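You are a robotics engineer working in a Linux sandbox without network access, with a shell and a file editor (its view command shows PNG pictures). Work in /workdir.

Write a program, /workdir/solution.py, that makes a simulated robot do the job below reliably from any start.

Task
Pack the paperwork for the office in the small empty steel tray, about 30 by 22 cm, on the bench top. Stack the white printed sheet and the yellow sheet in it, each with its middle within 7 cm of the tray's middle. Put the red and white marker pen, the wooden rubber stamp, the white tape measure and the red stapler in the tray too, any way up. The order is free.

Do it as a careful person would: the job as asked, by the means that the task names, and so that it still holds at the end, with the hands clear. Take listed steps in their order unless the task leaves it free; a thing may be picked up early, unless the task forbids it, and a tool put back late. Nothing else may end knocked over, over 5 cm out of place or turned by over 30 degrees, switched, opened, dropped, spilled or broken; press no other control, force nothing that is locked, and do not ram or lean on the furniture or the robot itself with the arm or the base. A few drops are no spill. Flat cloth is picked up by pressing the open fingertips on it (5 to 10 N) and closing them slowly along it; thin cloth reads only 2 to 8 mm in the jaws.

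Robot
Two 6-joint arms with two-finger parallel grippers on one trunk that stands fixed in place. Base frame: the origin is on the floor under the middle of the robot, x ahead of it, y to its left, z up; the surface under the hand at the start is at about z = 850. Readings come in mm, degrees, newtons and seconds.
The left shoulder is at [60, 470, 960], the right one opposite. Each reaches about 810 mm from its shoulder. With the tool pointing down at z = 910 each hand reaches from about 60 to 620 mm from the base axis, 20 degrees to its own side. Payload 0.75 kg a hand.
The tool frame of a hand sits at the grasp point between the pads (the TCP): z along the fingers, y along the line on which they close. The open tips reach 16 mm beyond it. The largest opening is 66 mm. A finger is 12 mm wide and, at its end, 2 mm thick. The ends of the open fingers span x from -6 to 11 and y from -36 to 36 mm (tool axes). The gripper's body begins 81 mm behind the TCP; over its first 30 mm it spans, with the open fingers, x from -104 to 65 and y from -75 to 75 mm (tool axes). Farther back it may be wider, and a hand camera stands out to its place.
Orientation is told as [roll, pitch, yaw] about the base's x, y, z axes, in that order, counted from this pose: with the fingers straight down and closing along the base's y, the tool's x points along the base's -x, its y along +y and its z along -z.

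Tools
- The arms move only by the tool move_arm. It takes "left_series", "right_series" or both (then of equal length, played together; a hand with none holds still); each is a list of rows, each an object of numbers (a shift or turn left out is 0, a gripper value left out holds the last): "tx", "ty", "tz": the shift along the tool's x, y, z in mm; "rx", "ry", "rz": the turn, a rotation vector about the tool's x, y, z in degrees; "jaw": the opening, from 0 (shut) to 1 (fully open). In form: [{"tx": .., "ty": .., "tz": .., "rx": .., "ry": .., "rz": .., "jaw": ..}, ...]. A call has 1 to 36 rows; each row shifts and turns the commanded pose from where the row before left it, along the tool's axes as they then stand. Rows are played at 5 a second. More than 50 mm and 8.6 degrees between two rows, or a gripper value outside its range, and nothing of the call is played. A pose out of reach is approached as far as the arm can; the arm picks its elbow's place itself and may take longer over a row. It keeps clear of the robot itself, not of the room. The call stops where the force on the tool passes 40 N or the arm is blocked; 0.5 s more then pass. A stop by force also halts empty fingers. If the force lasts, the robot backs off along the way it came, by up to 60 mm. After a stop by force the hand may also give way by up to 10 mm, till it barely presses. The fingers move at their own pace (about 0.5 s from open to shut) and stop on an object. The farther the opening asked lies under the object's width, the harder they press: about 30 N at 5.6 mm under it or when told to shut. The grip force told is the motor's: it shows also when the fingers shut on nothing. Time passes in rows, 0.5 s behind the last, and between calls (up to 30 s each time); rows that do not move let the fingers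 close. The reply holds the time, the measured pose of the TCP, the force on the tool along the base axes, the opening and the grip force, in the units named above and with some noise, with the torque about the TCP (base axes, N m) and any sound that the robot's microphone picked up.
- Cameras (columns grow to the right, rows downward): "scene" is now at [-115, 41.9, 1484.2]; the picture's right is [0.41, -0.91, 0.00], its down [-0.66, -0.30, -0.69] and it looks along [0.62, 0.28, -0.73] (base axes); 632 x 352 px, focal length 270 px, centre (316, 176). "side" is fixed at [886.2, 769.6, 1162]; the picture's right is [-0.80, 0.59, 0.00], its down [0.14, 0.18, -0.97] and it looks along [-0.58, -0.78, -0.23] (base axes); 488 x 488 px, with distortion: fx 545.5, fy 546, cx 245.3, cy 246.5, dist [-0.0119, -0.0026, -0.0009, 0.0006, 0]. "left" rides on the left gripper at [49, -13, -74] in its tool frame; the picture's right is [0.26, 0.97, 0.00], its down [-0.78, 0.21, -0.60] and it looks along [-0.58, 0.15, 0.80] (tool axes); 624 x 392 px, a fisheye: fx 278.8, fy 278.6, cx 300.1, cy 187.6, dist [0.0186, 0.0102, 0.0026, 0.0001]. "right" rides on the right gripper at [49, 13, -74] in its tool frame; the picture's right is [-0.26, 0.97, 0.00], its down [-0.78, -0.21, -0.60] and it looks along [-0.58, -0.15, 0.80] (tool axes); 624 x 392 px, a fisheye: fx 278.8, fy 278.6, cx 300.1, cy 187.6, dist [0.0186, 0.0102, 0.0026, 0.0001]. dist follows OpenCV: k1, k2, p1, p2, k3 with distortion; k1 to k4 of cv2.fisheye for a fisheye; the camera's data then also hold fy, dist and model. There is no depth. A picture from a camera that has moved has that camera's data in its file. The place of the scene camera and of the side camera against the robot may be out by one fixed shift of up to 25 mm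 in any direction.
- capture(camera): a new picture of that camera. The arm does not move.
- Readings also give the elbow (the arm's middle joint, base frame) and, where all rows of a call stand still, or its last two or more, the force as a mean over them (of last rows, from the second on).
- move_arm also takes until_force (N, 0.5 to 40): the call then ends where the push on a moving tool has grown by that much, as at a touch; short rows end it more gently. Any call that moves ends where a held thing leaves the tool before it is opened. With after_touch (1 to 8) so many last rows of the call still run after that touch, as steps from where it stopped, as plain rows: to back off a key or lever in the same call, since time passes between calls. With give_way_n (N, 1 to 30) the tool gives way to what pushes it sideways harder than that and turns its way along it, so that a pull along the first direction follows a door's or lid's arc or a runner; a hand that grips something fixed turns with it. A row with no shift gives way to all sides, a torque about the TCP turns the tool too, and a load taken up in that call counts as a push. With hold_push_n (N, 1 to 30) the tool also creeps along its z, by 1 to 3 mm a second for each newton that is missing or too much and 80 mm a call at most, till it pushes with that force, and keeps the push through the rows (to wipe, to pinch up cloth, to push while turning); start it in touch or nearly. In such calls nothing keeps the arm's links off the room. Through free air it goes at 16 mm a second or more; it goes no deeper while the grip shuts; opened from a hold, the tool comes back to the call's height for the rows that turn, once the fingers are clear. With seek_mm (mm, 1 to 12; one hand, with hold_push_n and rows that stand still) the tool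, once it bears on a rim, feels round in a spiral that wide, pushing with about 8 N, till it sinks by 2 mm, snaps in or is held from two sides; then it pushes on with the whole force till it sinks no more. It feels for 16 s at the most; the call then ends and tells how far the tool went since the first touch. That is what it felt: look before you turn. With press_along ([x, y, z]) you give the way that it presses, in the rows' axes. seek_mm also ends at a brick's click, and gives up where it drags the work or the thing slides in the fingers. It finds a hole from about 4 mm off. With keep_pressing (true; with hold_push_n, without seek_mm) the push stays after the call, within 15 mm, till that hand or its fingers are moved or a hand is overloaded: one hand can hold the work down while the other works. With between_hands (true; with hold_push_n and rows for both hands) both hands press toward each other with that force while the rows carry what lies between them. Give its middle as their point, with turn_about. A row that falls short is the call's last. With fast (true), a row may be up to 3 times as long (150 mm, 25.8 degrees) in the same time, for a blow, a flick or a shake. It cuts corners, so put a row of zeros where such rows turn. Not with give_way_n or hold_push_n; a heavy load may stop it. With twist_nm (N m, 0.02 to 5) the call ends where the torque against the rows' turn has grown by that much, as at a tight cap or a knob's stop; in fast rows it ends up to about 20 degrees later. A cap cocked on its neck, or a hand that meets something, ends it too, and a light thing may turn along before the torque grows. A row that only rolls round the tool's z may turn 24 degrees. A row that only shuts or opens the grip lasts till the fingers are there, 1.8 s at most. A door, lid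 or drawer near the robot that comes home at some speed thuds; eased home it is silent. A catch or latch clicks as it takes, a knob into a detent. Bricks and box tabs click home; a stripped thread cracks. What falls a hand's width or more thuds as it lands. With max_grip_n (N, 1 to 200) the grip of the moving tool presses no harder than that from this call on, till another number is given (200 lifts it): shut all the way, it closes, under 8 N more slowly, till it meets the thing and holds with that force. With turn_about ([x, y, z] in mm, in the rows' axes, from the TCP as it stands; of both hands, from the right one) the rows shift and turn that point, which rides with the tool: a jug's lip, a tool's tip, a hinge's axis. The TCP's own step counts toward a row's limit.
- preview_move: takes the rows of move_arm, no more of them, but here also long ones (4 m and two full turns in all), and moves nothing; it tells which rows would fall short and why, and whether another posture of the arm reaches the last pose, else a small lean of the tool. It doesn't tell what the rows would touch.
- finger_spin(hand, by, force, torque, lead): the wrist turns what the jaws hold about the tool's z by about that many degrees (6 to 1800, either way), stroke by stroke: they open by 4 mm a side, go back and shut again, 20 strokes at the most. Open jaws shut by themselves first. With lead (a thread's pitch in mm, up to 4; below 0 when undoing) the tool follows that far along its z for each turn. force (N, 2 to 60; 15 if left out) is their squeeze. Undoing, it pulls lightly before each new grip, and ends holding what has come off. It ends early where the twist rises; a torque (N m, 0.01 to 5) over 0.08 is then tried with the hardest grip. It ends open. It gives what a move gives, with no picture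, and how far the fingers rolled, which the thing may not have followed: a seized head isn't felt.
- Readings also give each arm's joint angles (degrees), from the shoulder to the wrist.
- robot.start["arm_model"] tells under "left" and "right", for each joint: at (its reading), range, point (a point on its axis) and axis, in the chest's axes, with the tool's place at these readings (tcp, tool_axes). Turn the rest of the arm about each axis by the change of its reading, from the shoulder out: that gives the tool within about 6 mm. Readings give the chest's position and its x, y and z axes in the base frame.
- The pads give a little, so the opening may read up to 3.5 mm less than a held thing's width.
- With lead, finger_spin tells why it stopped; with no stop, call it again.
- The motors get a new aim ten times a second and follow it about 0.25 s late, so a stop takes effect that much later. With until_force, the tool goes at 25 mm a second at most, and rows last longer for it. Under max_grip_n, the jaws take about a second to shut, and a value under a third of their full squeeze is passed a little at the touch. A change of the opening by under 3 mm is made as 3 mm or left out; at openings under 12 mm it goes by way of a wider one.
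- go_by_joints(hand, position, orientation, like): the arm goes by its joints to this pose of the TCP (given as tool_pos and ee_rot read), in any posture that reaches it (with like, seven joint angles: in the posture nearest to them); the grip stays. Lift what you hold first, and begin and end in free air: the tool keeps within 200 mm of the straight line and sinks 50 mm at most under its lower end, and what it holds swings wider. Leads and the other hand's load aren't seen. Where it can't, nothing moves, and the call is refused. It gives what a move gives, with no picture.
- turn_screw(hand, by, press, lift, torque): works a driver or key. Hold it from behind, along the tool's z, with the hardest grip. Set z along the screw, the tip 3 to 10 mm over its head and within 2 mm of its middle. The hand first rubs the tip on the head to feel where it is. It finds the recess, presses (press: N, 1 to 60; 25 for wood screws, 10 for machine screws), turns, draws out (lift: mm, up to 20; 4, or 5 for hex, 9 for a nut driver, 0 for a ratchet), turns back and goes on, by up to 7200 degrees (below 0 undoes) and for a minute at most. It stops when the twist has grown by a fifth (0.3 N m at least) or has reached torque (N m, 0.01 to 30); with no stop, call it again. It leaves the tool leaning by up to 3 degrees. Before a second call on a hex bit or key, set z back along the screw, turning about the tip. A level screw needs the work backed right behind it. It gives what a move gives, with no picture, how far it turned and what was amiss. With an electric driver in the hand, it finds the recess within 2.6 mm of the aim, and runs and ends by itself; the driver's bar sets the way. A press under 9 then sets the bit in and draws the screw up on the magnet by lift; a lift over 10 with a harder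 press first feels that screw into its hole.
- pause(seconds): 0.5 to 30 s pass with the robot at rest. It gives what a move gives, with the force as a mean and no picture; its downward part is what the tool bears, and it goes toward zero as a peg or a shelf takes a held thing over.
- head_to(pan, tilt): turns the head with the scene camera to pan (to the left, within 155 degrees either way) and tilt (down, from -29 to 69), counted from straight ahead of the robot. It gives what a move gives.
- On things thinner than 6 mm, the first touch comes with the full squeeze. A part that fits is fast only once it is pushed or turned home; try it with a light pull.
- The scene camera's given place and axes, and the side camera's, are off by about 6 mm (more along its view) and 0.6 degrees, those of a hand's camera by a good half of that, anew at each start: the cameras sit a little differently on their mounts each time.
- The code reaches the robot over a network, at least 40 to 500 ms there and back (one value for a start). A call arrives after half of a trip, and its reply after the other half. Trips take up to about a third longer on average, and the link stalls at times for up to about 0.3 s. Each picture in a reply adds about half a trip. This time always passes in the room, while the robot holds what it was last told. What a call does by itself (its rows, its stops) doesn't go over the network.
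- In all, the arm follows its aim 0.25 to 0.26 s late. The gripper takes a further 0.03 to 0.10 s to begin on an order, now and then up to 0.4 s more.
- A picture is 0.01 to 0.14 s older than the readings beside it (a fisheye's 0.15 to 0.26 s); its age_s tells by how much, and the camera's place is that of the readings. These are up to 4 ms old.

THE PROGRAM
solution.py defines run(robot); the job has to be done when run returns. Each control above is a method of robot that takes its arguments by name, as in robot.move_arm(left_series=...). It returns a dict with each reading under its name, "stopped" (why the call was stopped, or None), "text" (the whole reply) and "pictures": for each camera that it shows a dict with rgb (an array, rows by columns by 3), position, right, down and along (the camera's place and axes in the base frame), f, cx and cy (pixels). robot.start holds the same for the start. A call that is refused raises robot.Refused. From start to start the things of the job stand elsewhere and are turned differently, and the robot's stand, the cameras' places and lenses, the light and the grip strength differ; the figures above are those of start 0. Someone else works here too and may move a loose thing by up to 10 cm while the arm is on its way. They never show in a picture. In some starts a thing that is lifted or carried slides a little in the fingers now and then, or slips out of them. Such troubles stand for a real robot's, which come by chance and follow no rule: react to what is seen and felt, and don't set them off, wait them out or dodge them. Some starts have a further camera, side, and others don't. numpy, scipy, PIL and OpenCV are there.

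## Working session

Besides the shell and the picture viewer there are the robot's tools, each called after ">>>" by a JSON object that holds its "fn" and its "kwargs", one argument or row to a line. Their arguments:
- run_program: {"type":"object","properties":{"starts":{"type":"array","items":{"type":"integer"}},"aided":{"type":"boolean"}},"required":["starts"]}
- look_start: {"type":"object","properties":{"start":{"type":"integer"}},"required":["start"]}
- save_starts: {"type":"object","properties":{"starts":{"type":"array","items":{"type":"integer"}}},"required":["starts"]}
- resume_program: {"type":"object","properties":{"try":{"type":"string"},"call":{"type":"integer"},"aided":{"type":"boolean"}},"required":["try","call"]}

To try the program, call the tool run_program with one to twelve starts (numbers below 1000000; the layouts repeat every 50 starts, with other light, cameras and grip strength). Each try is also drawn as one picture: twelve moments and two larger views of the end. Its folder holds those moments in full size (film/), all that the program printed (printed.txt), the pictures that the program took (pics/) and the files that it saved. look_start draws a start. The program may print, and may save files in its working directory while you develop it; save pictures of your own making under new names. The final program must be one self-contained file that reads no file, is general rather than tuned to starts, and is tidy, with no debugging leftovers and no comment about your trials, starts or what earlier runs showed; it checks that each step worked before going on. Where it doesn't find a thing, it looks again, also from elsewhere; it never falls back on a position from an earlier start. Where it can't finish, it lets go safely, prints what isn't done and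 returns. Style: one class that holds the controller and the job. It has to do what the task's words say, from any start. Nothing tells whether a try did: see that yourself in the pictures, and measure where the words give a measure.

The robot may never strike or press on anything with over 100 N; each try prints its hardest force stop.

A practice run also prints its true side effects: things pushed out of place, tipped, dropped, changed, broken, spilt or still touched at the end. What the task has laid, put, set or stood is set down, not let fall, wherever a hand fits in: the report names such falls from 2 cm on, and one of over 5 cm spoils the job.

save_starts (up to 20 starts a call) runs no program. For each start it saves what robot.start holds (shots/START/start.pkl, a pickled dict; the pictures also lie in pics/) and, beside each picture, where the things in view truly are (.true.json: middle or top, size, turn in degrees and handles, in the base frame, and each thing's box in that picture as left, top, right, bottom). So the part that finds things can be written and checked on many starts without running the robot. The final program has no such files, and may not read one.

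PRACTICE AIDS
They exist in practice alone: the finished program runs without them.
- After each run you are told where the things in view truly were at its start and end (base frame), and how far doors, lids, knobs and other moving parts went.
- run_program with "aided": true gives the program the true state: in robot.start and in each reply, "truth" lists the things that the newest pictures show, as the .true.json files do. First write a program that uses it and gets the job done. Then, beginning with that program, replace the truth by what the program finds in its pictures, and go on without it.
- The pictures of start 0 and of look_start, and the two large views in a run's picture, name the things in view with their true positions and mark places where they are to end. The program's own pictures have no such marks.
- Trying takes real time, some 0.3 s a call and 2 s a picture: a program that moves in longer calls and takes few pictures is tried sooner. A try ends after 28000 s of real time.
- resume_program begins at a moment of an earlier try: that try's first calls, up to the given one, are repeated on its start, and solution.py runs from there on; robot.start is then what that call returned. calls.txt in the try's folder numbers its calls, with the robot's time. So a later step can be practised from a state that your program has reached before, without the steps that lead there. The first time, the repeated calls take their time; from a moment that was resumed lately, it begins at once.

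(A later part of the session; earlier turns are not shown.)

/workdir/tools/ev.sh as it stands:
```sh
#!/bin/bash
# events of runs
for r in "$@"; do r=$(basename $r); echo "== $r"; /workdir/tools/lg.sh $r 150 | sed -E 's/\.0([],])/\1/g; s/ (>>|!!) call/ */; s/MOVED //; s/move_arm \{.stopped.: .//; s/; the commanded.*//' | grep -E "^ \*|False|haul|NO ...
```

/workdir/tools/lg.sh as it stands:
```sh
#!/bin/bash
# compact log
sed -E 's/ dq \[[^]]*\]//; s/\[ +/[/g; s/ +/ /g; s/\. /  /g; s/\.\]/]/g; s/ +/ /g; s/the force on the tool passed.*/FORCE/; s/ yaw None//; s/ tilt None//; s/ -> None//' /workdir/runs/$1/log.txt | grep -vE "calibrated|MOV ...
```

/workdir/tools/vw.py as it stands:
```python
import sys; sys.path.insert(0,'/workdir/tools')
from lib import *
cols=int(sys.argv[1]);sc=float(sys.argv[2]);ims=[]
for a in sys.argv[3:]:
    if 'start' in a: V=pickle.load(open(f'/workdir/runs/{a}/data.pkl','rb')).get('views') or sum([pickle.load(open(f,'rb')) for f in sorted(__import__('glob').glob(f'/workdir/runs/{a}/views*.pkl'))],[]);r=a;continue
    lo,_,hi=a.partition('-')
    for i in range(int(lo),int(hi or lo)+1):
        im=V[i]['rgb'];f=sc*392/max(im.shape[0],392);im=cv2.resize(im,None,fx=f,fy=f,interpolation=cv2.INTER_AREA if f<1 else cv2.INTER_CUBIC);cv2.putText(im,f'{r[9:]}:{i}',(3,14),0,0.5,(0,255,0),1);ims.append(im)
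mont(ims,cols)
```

```bash
cd /workdir; N=10 tools/ev.sh runs/033_* | grep -v "spot .* sheet True" | cut -c1-170; grep -h "lifted" runs/033_*/log.txt | wc -l; grep -h hauled runs/033_*/log.txt | wc -l
```

```text
== 033_start62
 * 72 stopped in row 6 (left hand): the held thing left the tool
[124 270s v38] PLAN marker right [-5 0 0] 0.03 False [368 16] 61 3s
 * 169 stapler [573, -107, 866] -> [578, -186, 866] yaw 171.0 -> -154.0 tilt 0
[172 370s v46] held False right at [539.9 -102.5 891.6] err [-0.7 0.6 -1.8] [-0 -0.1 -0.1] F [-5.9, -6.3, 3.1] w 0.0 23.1
[181 389s v49] spot stapler True [571 -188] yaw 205 att 0 score 0.84 | truth d [-7 -2] z 866.0 yaw -154.0 tilt 0
[199 427s v53] PLAN stamp right [-5 0 0] 0.03 False [350 16] 386 3s
== 033_start66
[142 282s v42] confirm marker False [363 124] yaw 55 att 0 score 0.00 | truth d [34 -16] z 862.0 yaw 63.0 tilt 155 shift [7.5 3 ] [-28 22]
[151 303s v45] spot marker True [329 139] yaw 63 att 0 score 0.66 | truth d [0 -1] z 862.0 yaw 63.0 tilt 155
[164 334s v48] check tray False [440 150] yaw 359 att 0 score 0.26 | truth d [0 0] z 872.0 yaw 0.0 tilt 0 shift [0 1.5] [0 2]
[183 368s v53] check tray False [442 149] yaw 359 att 0 score 0.24 | truth d [2 -1] z 872.0 yaw 0.0 tilt 0 shift [1.5 0 ] [66 58]
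== 033_start68
 * 92 stopped in row 4 (left hand): the held thing left the tool
[137 310s v41] check tray False [384 152] yaw 359 att 0 score 0.30 | truth d [-6 2] z 872.0 yaw 0.0 tilt 0 shift [-7.5 1.5] [-24 4]
[158 352s v46] check tray False [391 151] yaw 360 att 0 score 0.30 | truth d [1 1] z 872.0 yaw 0.0 tilt 0 shift [0 0] [2 0]
 * 161 marker pen [291, 138, 863] -> [279, 138, 864] yaw 105.0 -> 101.0 tilt 36
[185 404s v52] confirm stamp False [502 103] yaw 55 att 0 score 0.68 | truth d [12 9] z 893.0 yaw -129.0 tilt 0 shift [13.5 9 ] [14 8]
[194 427s v55] spot stamp True [491 96] yaw 52 att 0 score 0.81 | truth d [1 2] z 893.0 yaw -129.0 tilt 0
== 033_start69
[96 222s v33] check tray False [390 196] yaw 357 att 0 score 0.21 | truth d [0 -4] z 872.0 yaw 0.0 tilt 0 shift [-1.5 0 ] [0 -4]
[154 337s v46] check tray False [396 198] yaw 1 att 0 score 0.27 | truth d [6 -2] z 872.0 yaw 0.0 tilt 0 shift [4.5 1.5] [6 6]
 * 180 stopped in row 1 (right hand): FORCE
[181 386s v52] confirm stamp False [506 135] yaw 175 att 0 score 0.58 | truth d [16 7] z 893.0 yaw 175.0 tilt 1 shift [16.5 10.5] [20 12]
[190 409s v55] spot stamp True [492 123] yaw 171 att 0 score 0.80 | truth d [2 -5] z 893.0 yaw 175.0 tilt 1
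== 033_start70
[135 272s v41] check tray False [397 145] yaw 0 att 0 score 0.41 | truth d [7 -5] z 872.0 yaw 0.0 tilt 0 shift [3 0] [-38 6]
[142 282s v43] confirm marker False [284 131] yaw 286 att 0 score 0.60 | truth d [2 -4] z 862.0 yaw -75.0 tilt 54 shift [-12 -1.5] [-12 -2]
[151 303s v46] spot marker True [285 130] yaw 285 att 0 score 0.68 | truth d [3 -5] z 862.0 yaw -75.0 tilt 54
 * 171 stopped in row 4 (right hand): FORCE
== 033_start71
 * 92 stopped in row 4 (left hand): the held thing left the tool
[185 368s v50] confirm stamp False [556 142] yaw 179 att 0 score 0.67 | truth d [12 6] z 893.0 yaw -175.0 tilt 1 shift [13.5 6 ] [14 6]
[191 381s v53] spot stamp True [546 136] yaw 184 att 0 score 0.82 | truth d [2 0] z 893.0 yaw -175.0 tilt 1
38
0
```

>>> {"fn": "run_program", "kwargs": {
  "starts": [72,73,74,75,76,77],
  "aided": true
}}

```text
start 72: the program ran to its end; ended at 373 s after 187 calls; force stops 0; side effects: none; picture: runs/034_start72/film.png
truly, at the start (base frame, mm): cube test sheet middle [360.0, -90.0, 850.0], its own corners [[443.0, 8.0, 850.0], [295.0, 21.0, 850.0], [277.0, -188.0, 850.0], [425.0, -201.0, 850.0]], 100% lying open; sample tray middle [426.0, 140.0, 872.0], turned -177.0 degrees; delivery note middle [360.0, 390.0, 850.0], its own corners [[421.0, 503.0, 850.0], [274.0, 485.0, 850.0], [299.0, 277.0, 850.0], [446.0, 295.0, 850.0]], 100% lying open; marker pen middle [527.0, -319.0, 859.0], turned 160.0 degrees; rubber stamp middle [255.0, -293.0, 889.0], turned 75.0 degrees; stapler middle [526.0, -188.0, 866.0], turned 125.0 degrees; tape measure middle [707.0, 266.0, 883.0], turned 90.0 degrees; stapler arm middle [525.0, -187.0, 891.0], turned to -0.0 degrees (shut 0.0, open 9.0); rebound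 hammer plunger middle [650.0, 268.0, 875.0], slid to -0.0 (shut 0.0, open 60.0); mould oil pot middle [680.0, 130.0, 872.0], turned -90.0 degrees
truly, at the end (base frame, mm): cube test sheet middle [464.0, 124.0, 857.0], its own corners [[567.0, 53.0, 872.0], [568.0, 199.0, 854.0], [357.0, 194.0, 854.0], [365.0, 46.0, 854.0]], 100% lying open; sample tray middle [426.0, 140.0, 872.0], turned -177.0 degrees; delivery note middle [444.0, 133.0, 858.0], its own corners [[553.0, 79.0, 866.0], [524.0, 224.0, 854.0], [334.0, 186.0, 855.0], [364.0, 41.0, 855.0]], 94% lying open; marker pen middle [341.0, 112.0, 863.0], turned -115.0 degrees; rubber stamp middle [314.0, 162.0, 893.0], turned 100.0 degrees; stapler middle [416.0, 128.0, 873.0], turned -117.0 degrees; tape measure middle [499.0, 180.0, 888.0], turned 110.0 degrees; probe thermometer middle [290.0, -670.0, 860.0], turned -90.0 degrees; mould of fresh concrete middle [590.0, -550.0, 906.0], turned -90.0 degrees; cover meter middle [400.0, -731.0, 893.0], turned -90.0 degrees; mould of fresh concrete middle [590.0, -720.0, 906.0], turned -90.0 degrees; duster middle [365.0, 815.0, 863.0], its own corners [[426.0, 887.0, 852.0], [437.0, 812.0, 856.0], [282.0, 773.0, 851.0], [316.0, 868.0, 851.0]], 36% lying open; rebound hammer middle [650.0, 420.0, 877.0], turned -90.0 degrees; bench scale tare button middle [694.0, -410.0, 914.0], slid to -0.0 (shut 0.0, open 2.0); stapler arm middle [414.0, 127.0, 898.0], turned to -0.0 degrees (shut 0.0, open 9.0); concrete cube middle [350.0, -900.0, 900.0], turned -90.0 degrees
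truly, parts that move: stapler arm turns from 0 (shut) to 9 (open) degrees: -0 at the start, -0 to -0 on the way, -0 at the end; rebound hammer plunger slides from 0 (shut) to 60 (open) mm: -0 at the start, -0 to -0 on the way, -0 at the end; bench scale tare button slides from 0 (shut) to 2 (open) mm: -0 at the start, -0 to -0 on the way, -0 at the end; ultrasonic pulse tester sliding probe slides from 0 (shut) to 46 (open) mm: 0 at the start, 0 to 0 on the way, 0 at the end; ultrasonic pulse tester power switch turns from 0 (shut) to 60 (open) degrees: 0 at the start, 0 to 0 on the way, 0 at the end; ultrasonic pulse tester pulse button slides from 0 (shut) to 4 (open) mm: -0 at the start, -0 to -0 on the way, -0 at the end; cube height gauge jaw slides from 0 (shut) to 80 (open) mm: 0.3 at the start, 0.3 to 0.3 on the way, 0.3 at the end; tag printer lid turns from 0 (shut) to 85 (open) degrees: -0 at the start, -0 to -0 on the way, -0 at the end
Everything is in the tray.

start 73: the program ran to its end; ended at 454 s after 225 calls; force stops 2, the hardest at 40 N; side effects: none; picture: runs/034_start73/film.png
truly, at the start (base frame, mm): cube test sheet middle [410.0, -40.0, 850.0], its own corners [[493.0, 58.0, 850.0], [345.0, 71.0, 850.0], [327.0, -138.0, 850.0], [475.0, -151.0, 850.0]], 100% lying open; sample tray middle [440.0, 200.0, 872.0], turned 0.0 degrees; delivery note middle [410.0, 440.0, 850.0], its own corners [[471.0, 553.0, 850.0], [324.0, 535.0, 850.0], [349.0, 327.0, 850.0], [496.0, 345.0, 850.0]], 100% lying open; marker pen middle [533.0, -318.0, 859.0], turned 171.0 degrees; rubber stamp middle [356.0, -308.0, 889.0], turned -13.0 degrees; stapler middle [547.0, -2.0, 866.0], turned -111.0 degrees; tape measure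 middle [596.0, 422.0, 883.0], turned 131.0 degrees; stapler arm middle [547.0, -3.0, 891.0], turned to -0.0 degrees (shut 0.0, open 9.0); rebound hammer plunger middle [700.0, 318.0, 875.0], slid to -0.0 (shut 0.0, open 60.0)
truly, at the end (base frame, mm): cube test sheet middle [484.0, 208.0, 856.0], its own corners [[379.0, 278.0, 854.0], [385.0, 130.0, 854.0], [587.0, 136.0, 855.0], [584.0, 283.0, 868.0]], 99% lying open; sample tray middle [440.0, 200.0, 872.0], turned 0.0 degrees; delivery note middle [455.0, 200.0, 859.0], its own corners [[564.0, 148.0, 855.0], [532.0, 292.0, 861.0], [346.0, 254.0, 854.0], [375.0, 108.0, 854.0]], 94% lying open; marker pen middle [355.0, 228.0, 863.0], turned -119.0 degrees; rubber stamp middle [543.0, 159.0, 894.0], turned 43.0 degrees; stapler middle [399.0, 193.0, 871.0], turned -104.0 degrees; tape measure middle [511.0, 227.0, 888.0], turned 104.0 degrees; probe thermometer middle [340.0, -620.0, 860.0], turned -90.0 degrees; cover meter middle [450.0, -681.0, 893.0], turned -90.0 degrees; mould of fresh concrete middle [640.0, -500.0, 906.0], turned -90.0 degrees; stapler arm middle [398.0, 192.0, 896.0], turned to -0.0 degrees (shut 0.0, open 9.0); mould of fresh concrete middle [640.0, -670.0, 906.0], turned -90.0 degrees; concrete cube middle [400.0, -850.0, 900.0], turned -90.0 degrees; rebound hammer middle [700.0, 470.0, 877.0], turned -90.0 degrees; duster middle [415.0, 865.0, 863.0], its own corners [[476.0, 937.0, 852.0], [487.0, 862.0, 856.0], [332.0, 823.0, 851.0], [366.0, 918.0, 851.0]], 36% lying open
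truly, parts that move: stapler arm turns from 0 (shut) to 9 (open) degrees: -0 at the start, -0 to -0 on the way, -0 at the end; rebound hammer plunger slides from 0 (shut) to 60 (open) mm: -0 at the start, -0 to -0 on the way, -0 at the end; ultrasonic pulse tester sliding probe slides from 0 (shut) to 46 (open) mm: 0 at the start, 0 to 0 on the way, 0 at the end; ultrasonic pulse tester pulse button slides from 0 (shut) to 4 (open) mm: -0 at the start, -0 to -0 on the way, -0 at the end; ultrasonic pulse tester power switch turns from 0 (shut) to 60 (open) degrees: 0 at the start, 0 to 0 on the way, 0 at the end; cube height gauge jaw slides from 0 (shut) to 80 (open) mm: 0.3 at the start, 0.3 to 0.3 on the way, 0.3 at the end; bench scale tare button slides from 0 (shut) to 2 (open) mm: -0 at the start, -0 to -0 on the way, -0 at the end; tag printer print button slides from 0 (shut) to 4 (open) mm: -0 at the start, -0 to -0 on the way, -0 at the end
Everything is in the tray.

start 74: the program ran to its end; ended at 372 s after 191 calls; force stops 0; side effects: none; picture: runs/034_start74/film.png
truly, at the start (base frame, mm): cube test sheet middle [360.0, -90.0, 850.0], its own corners [[443.0, 8.0, 850.0], [295.0, 21.0, 850.0], [277.0, -188.0, 850.0], [425.0, -201.0, 850.0]], 100% lying open; sample tray middle [390.0, 150.0, 872.0], turned 0.0 degrees; delivery note middle [360.0, 390.0, 850.0], its own corners [[421.0, 503.0, 850.0], [274.0, 485.0, 850.0], [299.0, 277.0, 850.0], [446.0, 295.0, 850.0]], 100% lying open; marker pen middle [510.0, -243.0, 859.0], turned -1.0 degrees; rubber stamp middle [298.0, -292.0, 889.0], turned 136.0 degrees; stapler middle [546.0, -59.0, 866.0], turned 135.0 degrees; tape measure middle [542.0, 353.0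, 883.0], turned -124.0 degrees; stapler arm middle [545.0, -58.0, 891.0], turned to -0.0 degrees (shut 0.0, open 9.0); rebound hammer plunger middle [650.0, 268.0, 875.0], slid to -0.0 (shut 0.0, open 60.0); mould oil pot middle [680.0, 130.0, 872.0], turned -90.0 degrees
truly, at the end (base frame, mm): cube test sheet middle [372.0, 158.0, 856.0], its own corners [[287.0, 244.0, 854.0], [266.0, 98.0, 854.0], [459.0, 72.0, 854.0], [479.0, 219.0, 854.0]], 95% lying open; sample tray middle [390.0, 150.0, 872.0], turned 0.0 degrees; delivery note middle [389.0, 153.0, 858.0], its own corners [[491.0, 92.0, 854.0], [469.0, 238.0, 857.0], [292.0, 217.0, 854.0], [305.0, 69.0, 854.0]], 90% lying open; marker pen middle [274.0, 139.0, 862.0], turned 69.0 degrees; rubber stamp middle [318.0, 94.0, 894.0], turned 163.0 degrees; stapler middle [408.0, 117.0, 873.0], turned 151.0 degrees; tape measure middle [458.0, 176.0, 888.0], turned -149.0 degrees; probe thermometer middle [290.0, -670.0, 860.0], turned -90.0 degrees; mould of fresh concrete middle [590.0, -550.0, 906.0], turned -90.0 degrees; cover meter middle [400.0, -731.0, 893.0], turned -90.0 degrees; mould of fresh concrete middle [590.0, -720.0, 906.0], turned -90.0 degrees; rebound hammer middle [650.0, 420.0, 877.0], turned -90.0 degrees; duster middle [365.0, 815.0, 863.0], its own corners [[426.0, 887.0, 852.0], [437.0, 812.0, 856.0], [282.0, 773.0, 851.0], [316.0, 868.0, 851.0]], 36% lying open; bench scale tare button middle [694.0, -410.0, 914.0], slid to -0.0 (shut 0.0, open 2.0); concrete cube middle [350.0, -900.0, 900.0], turned -90.0 degrees; rebound hammer plunger middle [650.0, 268.0, 875.0], slid to -0.0 (shut 0.0, open 60.0)
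truly, parts that move: stapler arm turns from 0 (shut) to 9 (open) degrees: -0 at the start, -0 to -0 on the way, -0 at the end; rebound hammer plunger slides from 0 (shut) to 60 (open) mm: -0 at the start, -0 to -0 on the way, -0 at the end; bench scale tare button slides from 0 (shut) to 2 (open) mm: -0 at the start, -0 to -0 on the way, -0 at the end; ultrasonic pulse tester sliding probe slides from 0 (shut) to 46 (open) mm: 0 at the start, 0 to 0 on the way, 0 at the end; ultrasonic pulse tester power switch turns from 0 (shut) to 60 (open) degrees: 0 at the start, 0 to 0 on the way, 0 at the end; ultrasonic pulse tester pulse button slides from 0 (shut) to 4 (open) mm: -0 at the start, -0 to -0 on the way, -0 at the end; cube height gauge jaw slides from 0 (shut) to 80 (open) mm: 0.3 at the start, 0.3 to 0.3 on the way, 0.3 at the end; tag printer lid turns from 0 (shut) to 85 (open) degrees: -0 at the start, -0 to -0 on the way, -0 at the end
Everything is in the tray.

start 75: the program ran to its end; ended at 370 s after 189 calls; force stops 0; side effects: none; picture: runs/034_start75/film.png
truly, at the start (base frame, mm): cube test sheet middle [360.0, -190.0, 850.0], its own corners [[443.0, -92.0, 850.0], [295.0, -79.0, 850.0], [277.0, -288.0, 850.0], [425.0, -301.0, 850.0]], 100% lying open; sample tray middle [390.0, 50.0, 872.0], turned 0.0 degrees; delivery note middle [360.0, 290.0, 850.0], its own corners [[421.0, 403.0, 850.0], [274.0, 385.0, 850.0], [299.0, 177.0, 850.0], [446.0, 195.0, 850.0]], 100% lying open; marker pen middle [582.0, -364.0, 859.0], turned 89.0 degrees; rubber stamp middle [299.0, -437.0, 889.0], turned -83.0 degrees; stapler middle [593.0, -143.0, 866.0], turned 51.0 degrees; tape measure middle [546.0, 228.0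, 883.0], turned -5.0 degrees; stapler arm middle [594.0, -142.0, 891.0], turned to -0.0 degrees (shut 0.0, open 9.0); rebound hammer plunger middle [650.0, 167.0, 875.0], slid to -0.0 (shut 0.0, open 60.0)
truly, at the end (base frame, mm): cube test sheet middle [418.0, 60.0, 855.0], its own corners [[307.0, 122.0, 854.0], [324.0, -25.0, 854.0], [528.0, -4.0, 854.0], [515.0, 143.0, 858.0]], 100% lying open; sample tray middle [390.0, 50.0, 872.0], turned 0.0 degrees; delivery note middle [407.0, 58.0, 856.0], its own corners [[510.0, -14.0, 854.0], [505.0, 134.0, 857.0], [307.0, 134.0, 855.0], [303.0, -14.0, 854.0]], 98% lying open; marker pen middle [303.0, 53.0, 863.0], turned 117.0 degrees; rubber stamp middle [491.0, 11.0, 894.0], turned -66.0 degrees; stapler middle [390.0, 36.0, 871.0], turned 91.0 degrees; tape measure middle [462.0, 91.0, 888.0], turned -17.0 degrees; duster middle [365.0, 715.0, 863.0], its own corners [[427.0, 787.0, 852.0], [437.0, 712.0, 856.0], [282.0, 673.0, 851.0], [316.0, 768.0, 851.0]], 36% lying open; probe thermometer middle [290.0, -770.0, 860.0], turned -90.0 degrees; mould of fresh concrete middle [590.0, -650.0, 906.0], turned -90.0 degrees; bench scale tare button middle [694.0, -510.0, 914.0], slid to -0.0 (shut 0.0, open 2.0); cover meter middle [400.0, -831.0, 893.0], turned -90.0 degrees; rebound hammer middle [650.0, 320.0, 877.0], turned -90.0 degrees; mould of fresh concrete middle [590.0, -820.0, 906.0], turned -90.0 degrees
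truly, parts that move: stapler arm turns from 0 (shut) to 9 (open) degrees: -0 at the start, -0 to 0.4 on the way, -0 at the end; rebound hammer plunger slides from 0 (shut) to 60 (open) mm: -0 at the start, -0 to -0 on the way, -0 at the end; bench scale tare button slides from 0 (shut) to 2 (open) mm: -0 at the start, -0 to -0 on the way, -0 at the end; ultrasonic pulse tester sliding probe slides from 0 (shut) to 46 (open) mm: 0 at the start, 0 to 0 on the way, 0 at the end; ultrasonic pulse tester pulse button slides from 0 (shut) to 4 (open) mm: -0 at the start, -0 to -0 on the way, -0 at the end; reference stone chest basalt drawer slides from 0 (shut) to 270 (open) mm: 0 at the start, 0 to 0 on the way, 0 at the end; ultrasonic pulse tester power switch turns from 0 (shut) to 60 (open) degrees: 0 at the start, 0 to 0 on the way, 0 at the end; cube height gauge jaw slides from 0 (shut) to 80 (open) mm: 0.3 at the start, 0.3 to 0.3 on the way, 0.3 at the end
Everything is in the tray.

start 76: the program ran to its end; ended at 350 s after 181 calls; force stops 0; side effects: none; picture: runs/034_start76/film.png
truly, at the start (base frame, mm): cube test sheet middle [360.0, -90.0, 850.0], its own corners [[443.0, 8.0, 850.0], [295.0, 21.0, 850.0], [277.0, -188.0, 850.0], [425.0, -201.0, 850.0]], 100% lying open; sample tray middle [390.0, 150.0, 872.0], turned 0.0 degrees; delivery note middle [360.0, 390.0, 850.0], its own corners [[421.0, 503.0, 850.0], [274.0, 485.0, 850.0], [299.0, 277.0, 850.0], [446.0, 295.0, 850.0]], 100% lying open; marker pen middle [550.0, -316.0, 859.0], turned -141.0 degrees; rubber stamp middle [385.0, -279.0, 889.0], turned 31.0 degrees; stapler middle [636.0, -49.0, 866.0], turned -137.0 degrees; tape measure middle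 [522.0, 332.0, 883.0], turned 90.0 degrees; stapler arm middle [635.0, -50.0, 891.0], turned to -0.0 degrees (shut 0.0, open 9.0); rebound hammer plunger middle [650.0, 267.0, 875.0], slid to -0.0 (shut 0.0, open 60.0); mould oil pot middle [680.0, 130.0, 872.0], turned -90.0 degrees
truly, at the end (base frame, mm): cube test sheet middle [358.0, 155.0, 856.0], its own corners [[271.0, 239.0, 854.0], [255.0, 92.0, 854.0], [447.0, 70.0, 854.0], [466.0, 217.0, 854.0]], 95% lying open; sample tray middle [390.0, 150.0, 872.0], turned 0.0 degrees; delivery note middle [381.0, 154.0, 860.0], its own corners [[481.0, 83.0, 854.0], [474.0, 231.0, 854.0], [285.0, 228.0, 861.0], [282.0, 80.0, 854.0]], 95% lying open; marker pen middle [274.0, 142.0, 862.0], turned -75.0 degrees; rubber stamp middle [485.0, 93.0, 893.0], turned 70.0 degrees; stapler middle [380.0, 172.0, 876.0], turned -121.0 degrees; tape measure middle [461.0, 191.0, 888.0], turned 74.0 degrees; probe thermometer middle [290.0, -670.0, 860.0], turned -90.0 degrees; mould of fresh concrete middle [590.0, -550.0, 906.0], turned -90.0 degrees; cover meter middle [400.0, -731.0, 893.0], turned -90.0 degrees; mould of fresh concrete middle [590.0, -720.0, 906.0], turned -90.0 degrees; rebound hammer middle [650.0, 420.0, 877.0], turned -90.0 degrees; duster middle [365.0, 815.0, 863.0], its own corners [[427.0, 887.0, 852.0], [437.0, 812.0, 856.0], [282.0, 773.0, 851.0], [316.0, 868.0, 851.0]], 36% lying open; stapler arm middle [379.0, 170.0, 901.0], turned to -0.0 degrees (shut 0.0, open 9.0); bench scale tare button middle [694.0, -410.0, 914.0], slid to -0.0 (shut 0.0, open 2.0); concrete cube middle [350.0, -900.0, 900.0], turned -90.0 degrees
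truly, parts that move: stapler arm turns from 0 (shut) to 9 (open) degrees: -0 at the start, -0 to -0 on the way, -0 at the end; rebound hammer plunger slides from 0 (shut) to 60 (open) mm: -0 at the start, -0 to -0 on the way, -0 at the end; bench scale tare button slides from 0 (shut) to 2 (open) mm: -0 at the start, -0 to -0 on the way, -0 at the end; ultrasonic pulse tester sliding probe slides from 0 (shut) to 46 (open) mm: 0 at the start, 0 to 0 on the way, 0 at the end; ultrasonic pulse tester power switch turns from 0 (shut) to 60 (open) degrees: 0 at the start, 0 to 0 on the way, 0 at the end; ultrasonic pulse tester pulse button slides from 0 (shut) to 4 (open) mm: -0 at the start, -0 to -0 on the way, -0 at the end; cube height gauge jaw slides from 0 (shut) to 80 (open) mm: 0.3 at the start, 0.3 to 0.3 on the way, 0.3 at the end; tag printer lid turns from 0 (shut) to 85 (open) degrees: -0 at the start, -0 to -0 on the way, -0 at the end
Everything is in the tray.

start 77: the program ran to its end; ended at 381 s after 190 calls; force stops 0; side effects: none; picture: runs/034_start77/film.png
truly, at the start (base frame, mm): cube test sheet middle [410.0, -140.0, 850.0], its own corners [[493.0, -42.0, 850.0], [345.0, -29.0, 850.0], [327.0, -238.0, 850.0], [475.0, -251.0, 850.0]], 100% lying open; sample tray middle [440.0, 100.0, 872.0], turned 0.0 degrees; delivery note middle [410.0, 340.0, 850.0], its own corners [[471.0, 453.0, 850.0], [324.0, 435.0, 850.0], [349.0, 227.0, 850.0], [496.0, 245.0, 850.0]], 100% lying open; marker pen middle [502.0, -331.0, 859.0], turned -145.0 degrees; rubber stamp middle [381.0, -413.0, 889.0], turned -61.0 degrees; stapler middle [646.0, -159.0, 866.0], turned -157.0 degrees; tape measure middle [608.0,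 270.0, 883.0], turned -111.0 degrees; stapler arm middle [645.0, -160.0, 891.0], turned to -0.0 degrees (shut 0.0, open 9.0)
truly, at the end (base frame, mm): cube test sheet middle [405.0, 89.0, 857.0], its own corners [[307.0, 164.0, 861.0], [303.0, 17.0, 854.0], [512.0, 22.0, 856.0], [497.0, 169.0, 854.0]], 97% lying open; sample tray middle [440.0, 100.0, 872.0], turned 0.0 degrees; delivery note middle [439.0, 101.0, 869.0], its own corners [[538.0, 37.0, 854.0], [525.0, 185.0, 854.0], [369.0, 151.0, 942.0], [390.0, 20.0, 892.0]], 79% lying open; marker pen middle [343.0, 101.0, 864.0], turned -95.0 degrees; rubber stamp middle [537.0, 47.0, 893.0], turned -38.0 degrees; stapler middle [428.0, 94.0, 877.0], turned -107.0 degrees; tape measure middle [513.0, 131.0, 888.0], turned -135.0 degrees; probe thermometer middle [340.0, -720.0, 860.0], turned -90.0 degrees; duster middle [415.0, 765.0, 863.0], its own corners [[476.0, 837.0, 852.0], [487.0, 762.0, 856.0], [332.0, 723.0, 851.0], [366.0, 818.0, 851.0]], 36% lying open; mould of fresh concrete middle [640.0, -600.0, 906.0], turned -90.0 degrees; cover meter middle [450.0, -781.0, 893.0], turned -90.0 degrees; mould of fresh concrete middle [640.0, -770.0, 906.0], turned -90.0 degrees; bench scale tare button middle [744.0, -460.0, 914.0], slid to -0.0 (shut 0.0, open 2.0); rebound hammer middle [700.0, 370.0, 877.0], turned -90.0 degrees
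truly, parts that move: stapler arm turns from 0 (shut) to 9 (open) degrees: -0 at the start, -0 to -0 on the way, -0 at the end; bench scale tare button slides from 0 (shut) to 2 (open) mm: -0 at the start, -0 to -0 on the way, -0 at the end; rebound hammer plunger slides from 0 (shut) to 60 (open) mm: -0 at the start, -0 to -0 on the way, -0 at the end; ultrasonic pulse tester sliding probe slides from 0 (shut) to 46 (open) mm: 0 at the start, 0 to 0 on the way, 0 at the end; ultrasonic pulse tester power switch turns from 0 (shut) to 60 (open) degrees: 0 at the start, 0 to 0 on the way, 0 at the end; ultrasonic pulse tester pulse button slides from 0 (shut) to 4 (open) mm: -0 at the start, -0 to -0 on the way, -0 at the end; cube height gauge jaw slides from 0 (shut) to 80 (open) mm: 0.3 at the start, 0.3 to 0.3 on the way, 0.3 at the end; tag printer print button slides from 0 (shut) to 4 (open) mm: -0 at the start, -0 to -0 on the way, -0 at the end
Everything is in the tray.
```

```bash
cd /workdir; tools/lg.sh 034_start77 160 | sed -n '/PLAN yellow/,$p' | grep -v -e tint -e lifted -e "confirm .* True"; python3 tools/vw.py 3 0.65 034_start77 35 39 43 46 47 51
```

```text
[86 178s v32] PLAN yellow sheet left [0 0 0] 0.0 True [441 100] 267 2s
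[95 198s v33] down True left at [414.8 340.2 867 ] err [0.4 -0.1 -0 ] [0 0.3 0.1] F [1.4, -1.4, 6.7] w 36.0 0.0
 >> call 97 MOVED delivery note [410.0, 340.0, 850.0] -> [409.0, 340.0, 857.0]
[98 209s v33] held True left at [417.1 340.1 868.5] err [2.8 -0.3 1.8] [-0.2 -0.2 0.1] F [-1.0, 1.4, -7.8] w 1.4 32.7
 >> call 102 MOVED cube test sheet [434.0, 82.0, 863.0] -> [427.0, 88.0, 863.0]
[103 223s v34] down True left at [441.7 96.8 871.4] err [0.5 -0.7 1.4] [0.1 0 -0.3] F [3.5, -3.0, 7.6] w 1.4 32.8
 >> call 105 MOVED cube test sheet [428.0, 85.0, 867.0] -> [409.0, 87.0, 869.0]
[109 234s v35] spot yellow sheet True [449 82] yaw 18 att 0 score 0.00 | truth d [11 -22] z 881.0 open 0.73 top 948.0
[109 234s v35] PLAN tape measure left [0 8 0] 1.6 True [511 128] 336 2s
[115 246s v36] down True left at [608.1 266.3 899.2] err [0.9 -0 1.2] [-0.2 -0.4 0.1] F [-0.6, 0.6, 4.1] w 65.7 0.1
[118 249s v37] held True left at [607.7 265 897.2] err [0.5 -1.3 -0.8] [-0.2 -0.3 -0.3] F [-3.3, 1.7, 2.8] w 32.9 32.3
 >> call 123 MOVED delivery note [438.0, 104.0, 881.0] -> [445.0, 104.0, 883.0]
[123 259s v38] down True left at [507.9 125.5 902.4] err [-1.1 -0.6 1.5] [-0.1 -0.2 0 ] F [4.5, -2.2, 4.3] w 32.7 31.7
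[127 264s v39] PLAN marker right [-20 0 0] 0.44 True [357 86] 415 3s
[134 281s v40] down True right at [502.2 -334 870.9] err [0.7 -0.3 0.1] [0.2 -0.2 -0.1] F [2.1, 1.9, 6.6] w 46.5 0.1
[137 285s v41] held True right at [501.3 -334.9 869 ] err [-0.2 -1.3 -1.8] [0 0 -0.3] F [-3.7, -1.2, 3.9] w 15.6 33.5
[142 297s v42] down True right at [356.7 87.9 877.3] err [-0.2 0.8 3.6] [0 -0.1 0.1] F [3.8, 5.0, 6.7] w 15.5 32.0
[146 302s v43] PLAN stapler right [-30 0 0] 1.0 True [427 86] 412 2s
[154 316s v44] down True right at [636.8 -165.4 896 ] err [0.2 -0.2 0 ] [0.2 0.1 -0.4] F [27.7, 14.4, -0.5] w 65.6 0.0
[157 319s v45] held True right at [636.3 -165.6 893.4] err [-0.3 -0.4 -2.5] [0.2 0.1 -0.4] F [25.6, 15.3, 0.3] w 33.5 33.1
 >> call 161 MOVED delivery note [442.0, 103.0, 882.0] -> [436.0, 100.0, 872.0]
 >> call 162 MOVED marker pen [345.0, 92.0, 863.0] -> [343.0, 100.0, 865.0] yaw -87.0 -> -95.0 tilt 53
[162 331s v46] down True right at [425.1 83.4 904.9] err [-0.4 2.4 5.9] [0.4 -0.2 -0 ] F [4.7, 6.3, 7.8] w 33.5 32.3
[166 336s v47] PLAN stamp right [-40 0 0] 1.78 True [539 43] 375 2s
[174 352s v48] down True right at [378.5 -416.2 915.2] err [0.7 -0.7 -0.2] [-0.3 -0.2 -0.1] F [0.6, -1.7, 7.2] w 61.0 0.1
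[177 355s v49] held True right at [377.5 -415.6 913.7] err [-0.3 -0.1 -1.7] [-0.2 0 -0.2] F [2.0, 0.3, 2.0] w 29.6 32.2
[182 367s v50] down True right at [538.9 43.3 916.8] err [1.2 0.7 -1.6] [0.3 -0.4 -0.1] F [20.1, 21.7, 7.6] w 29.4 31.4
```

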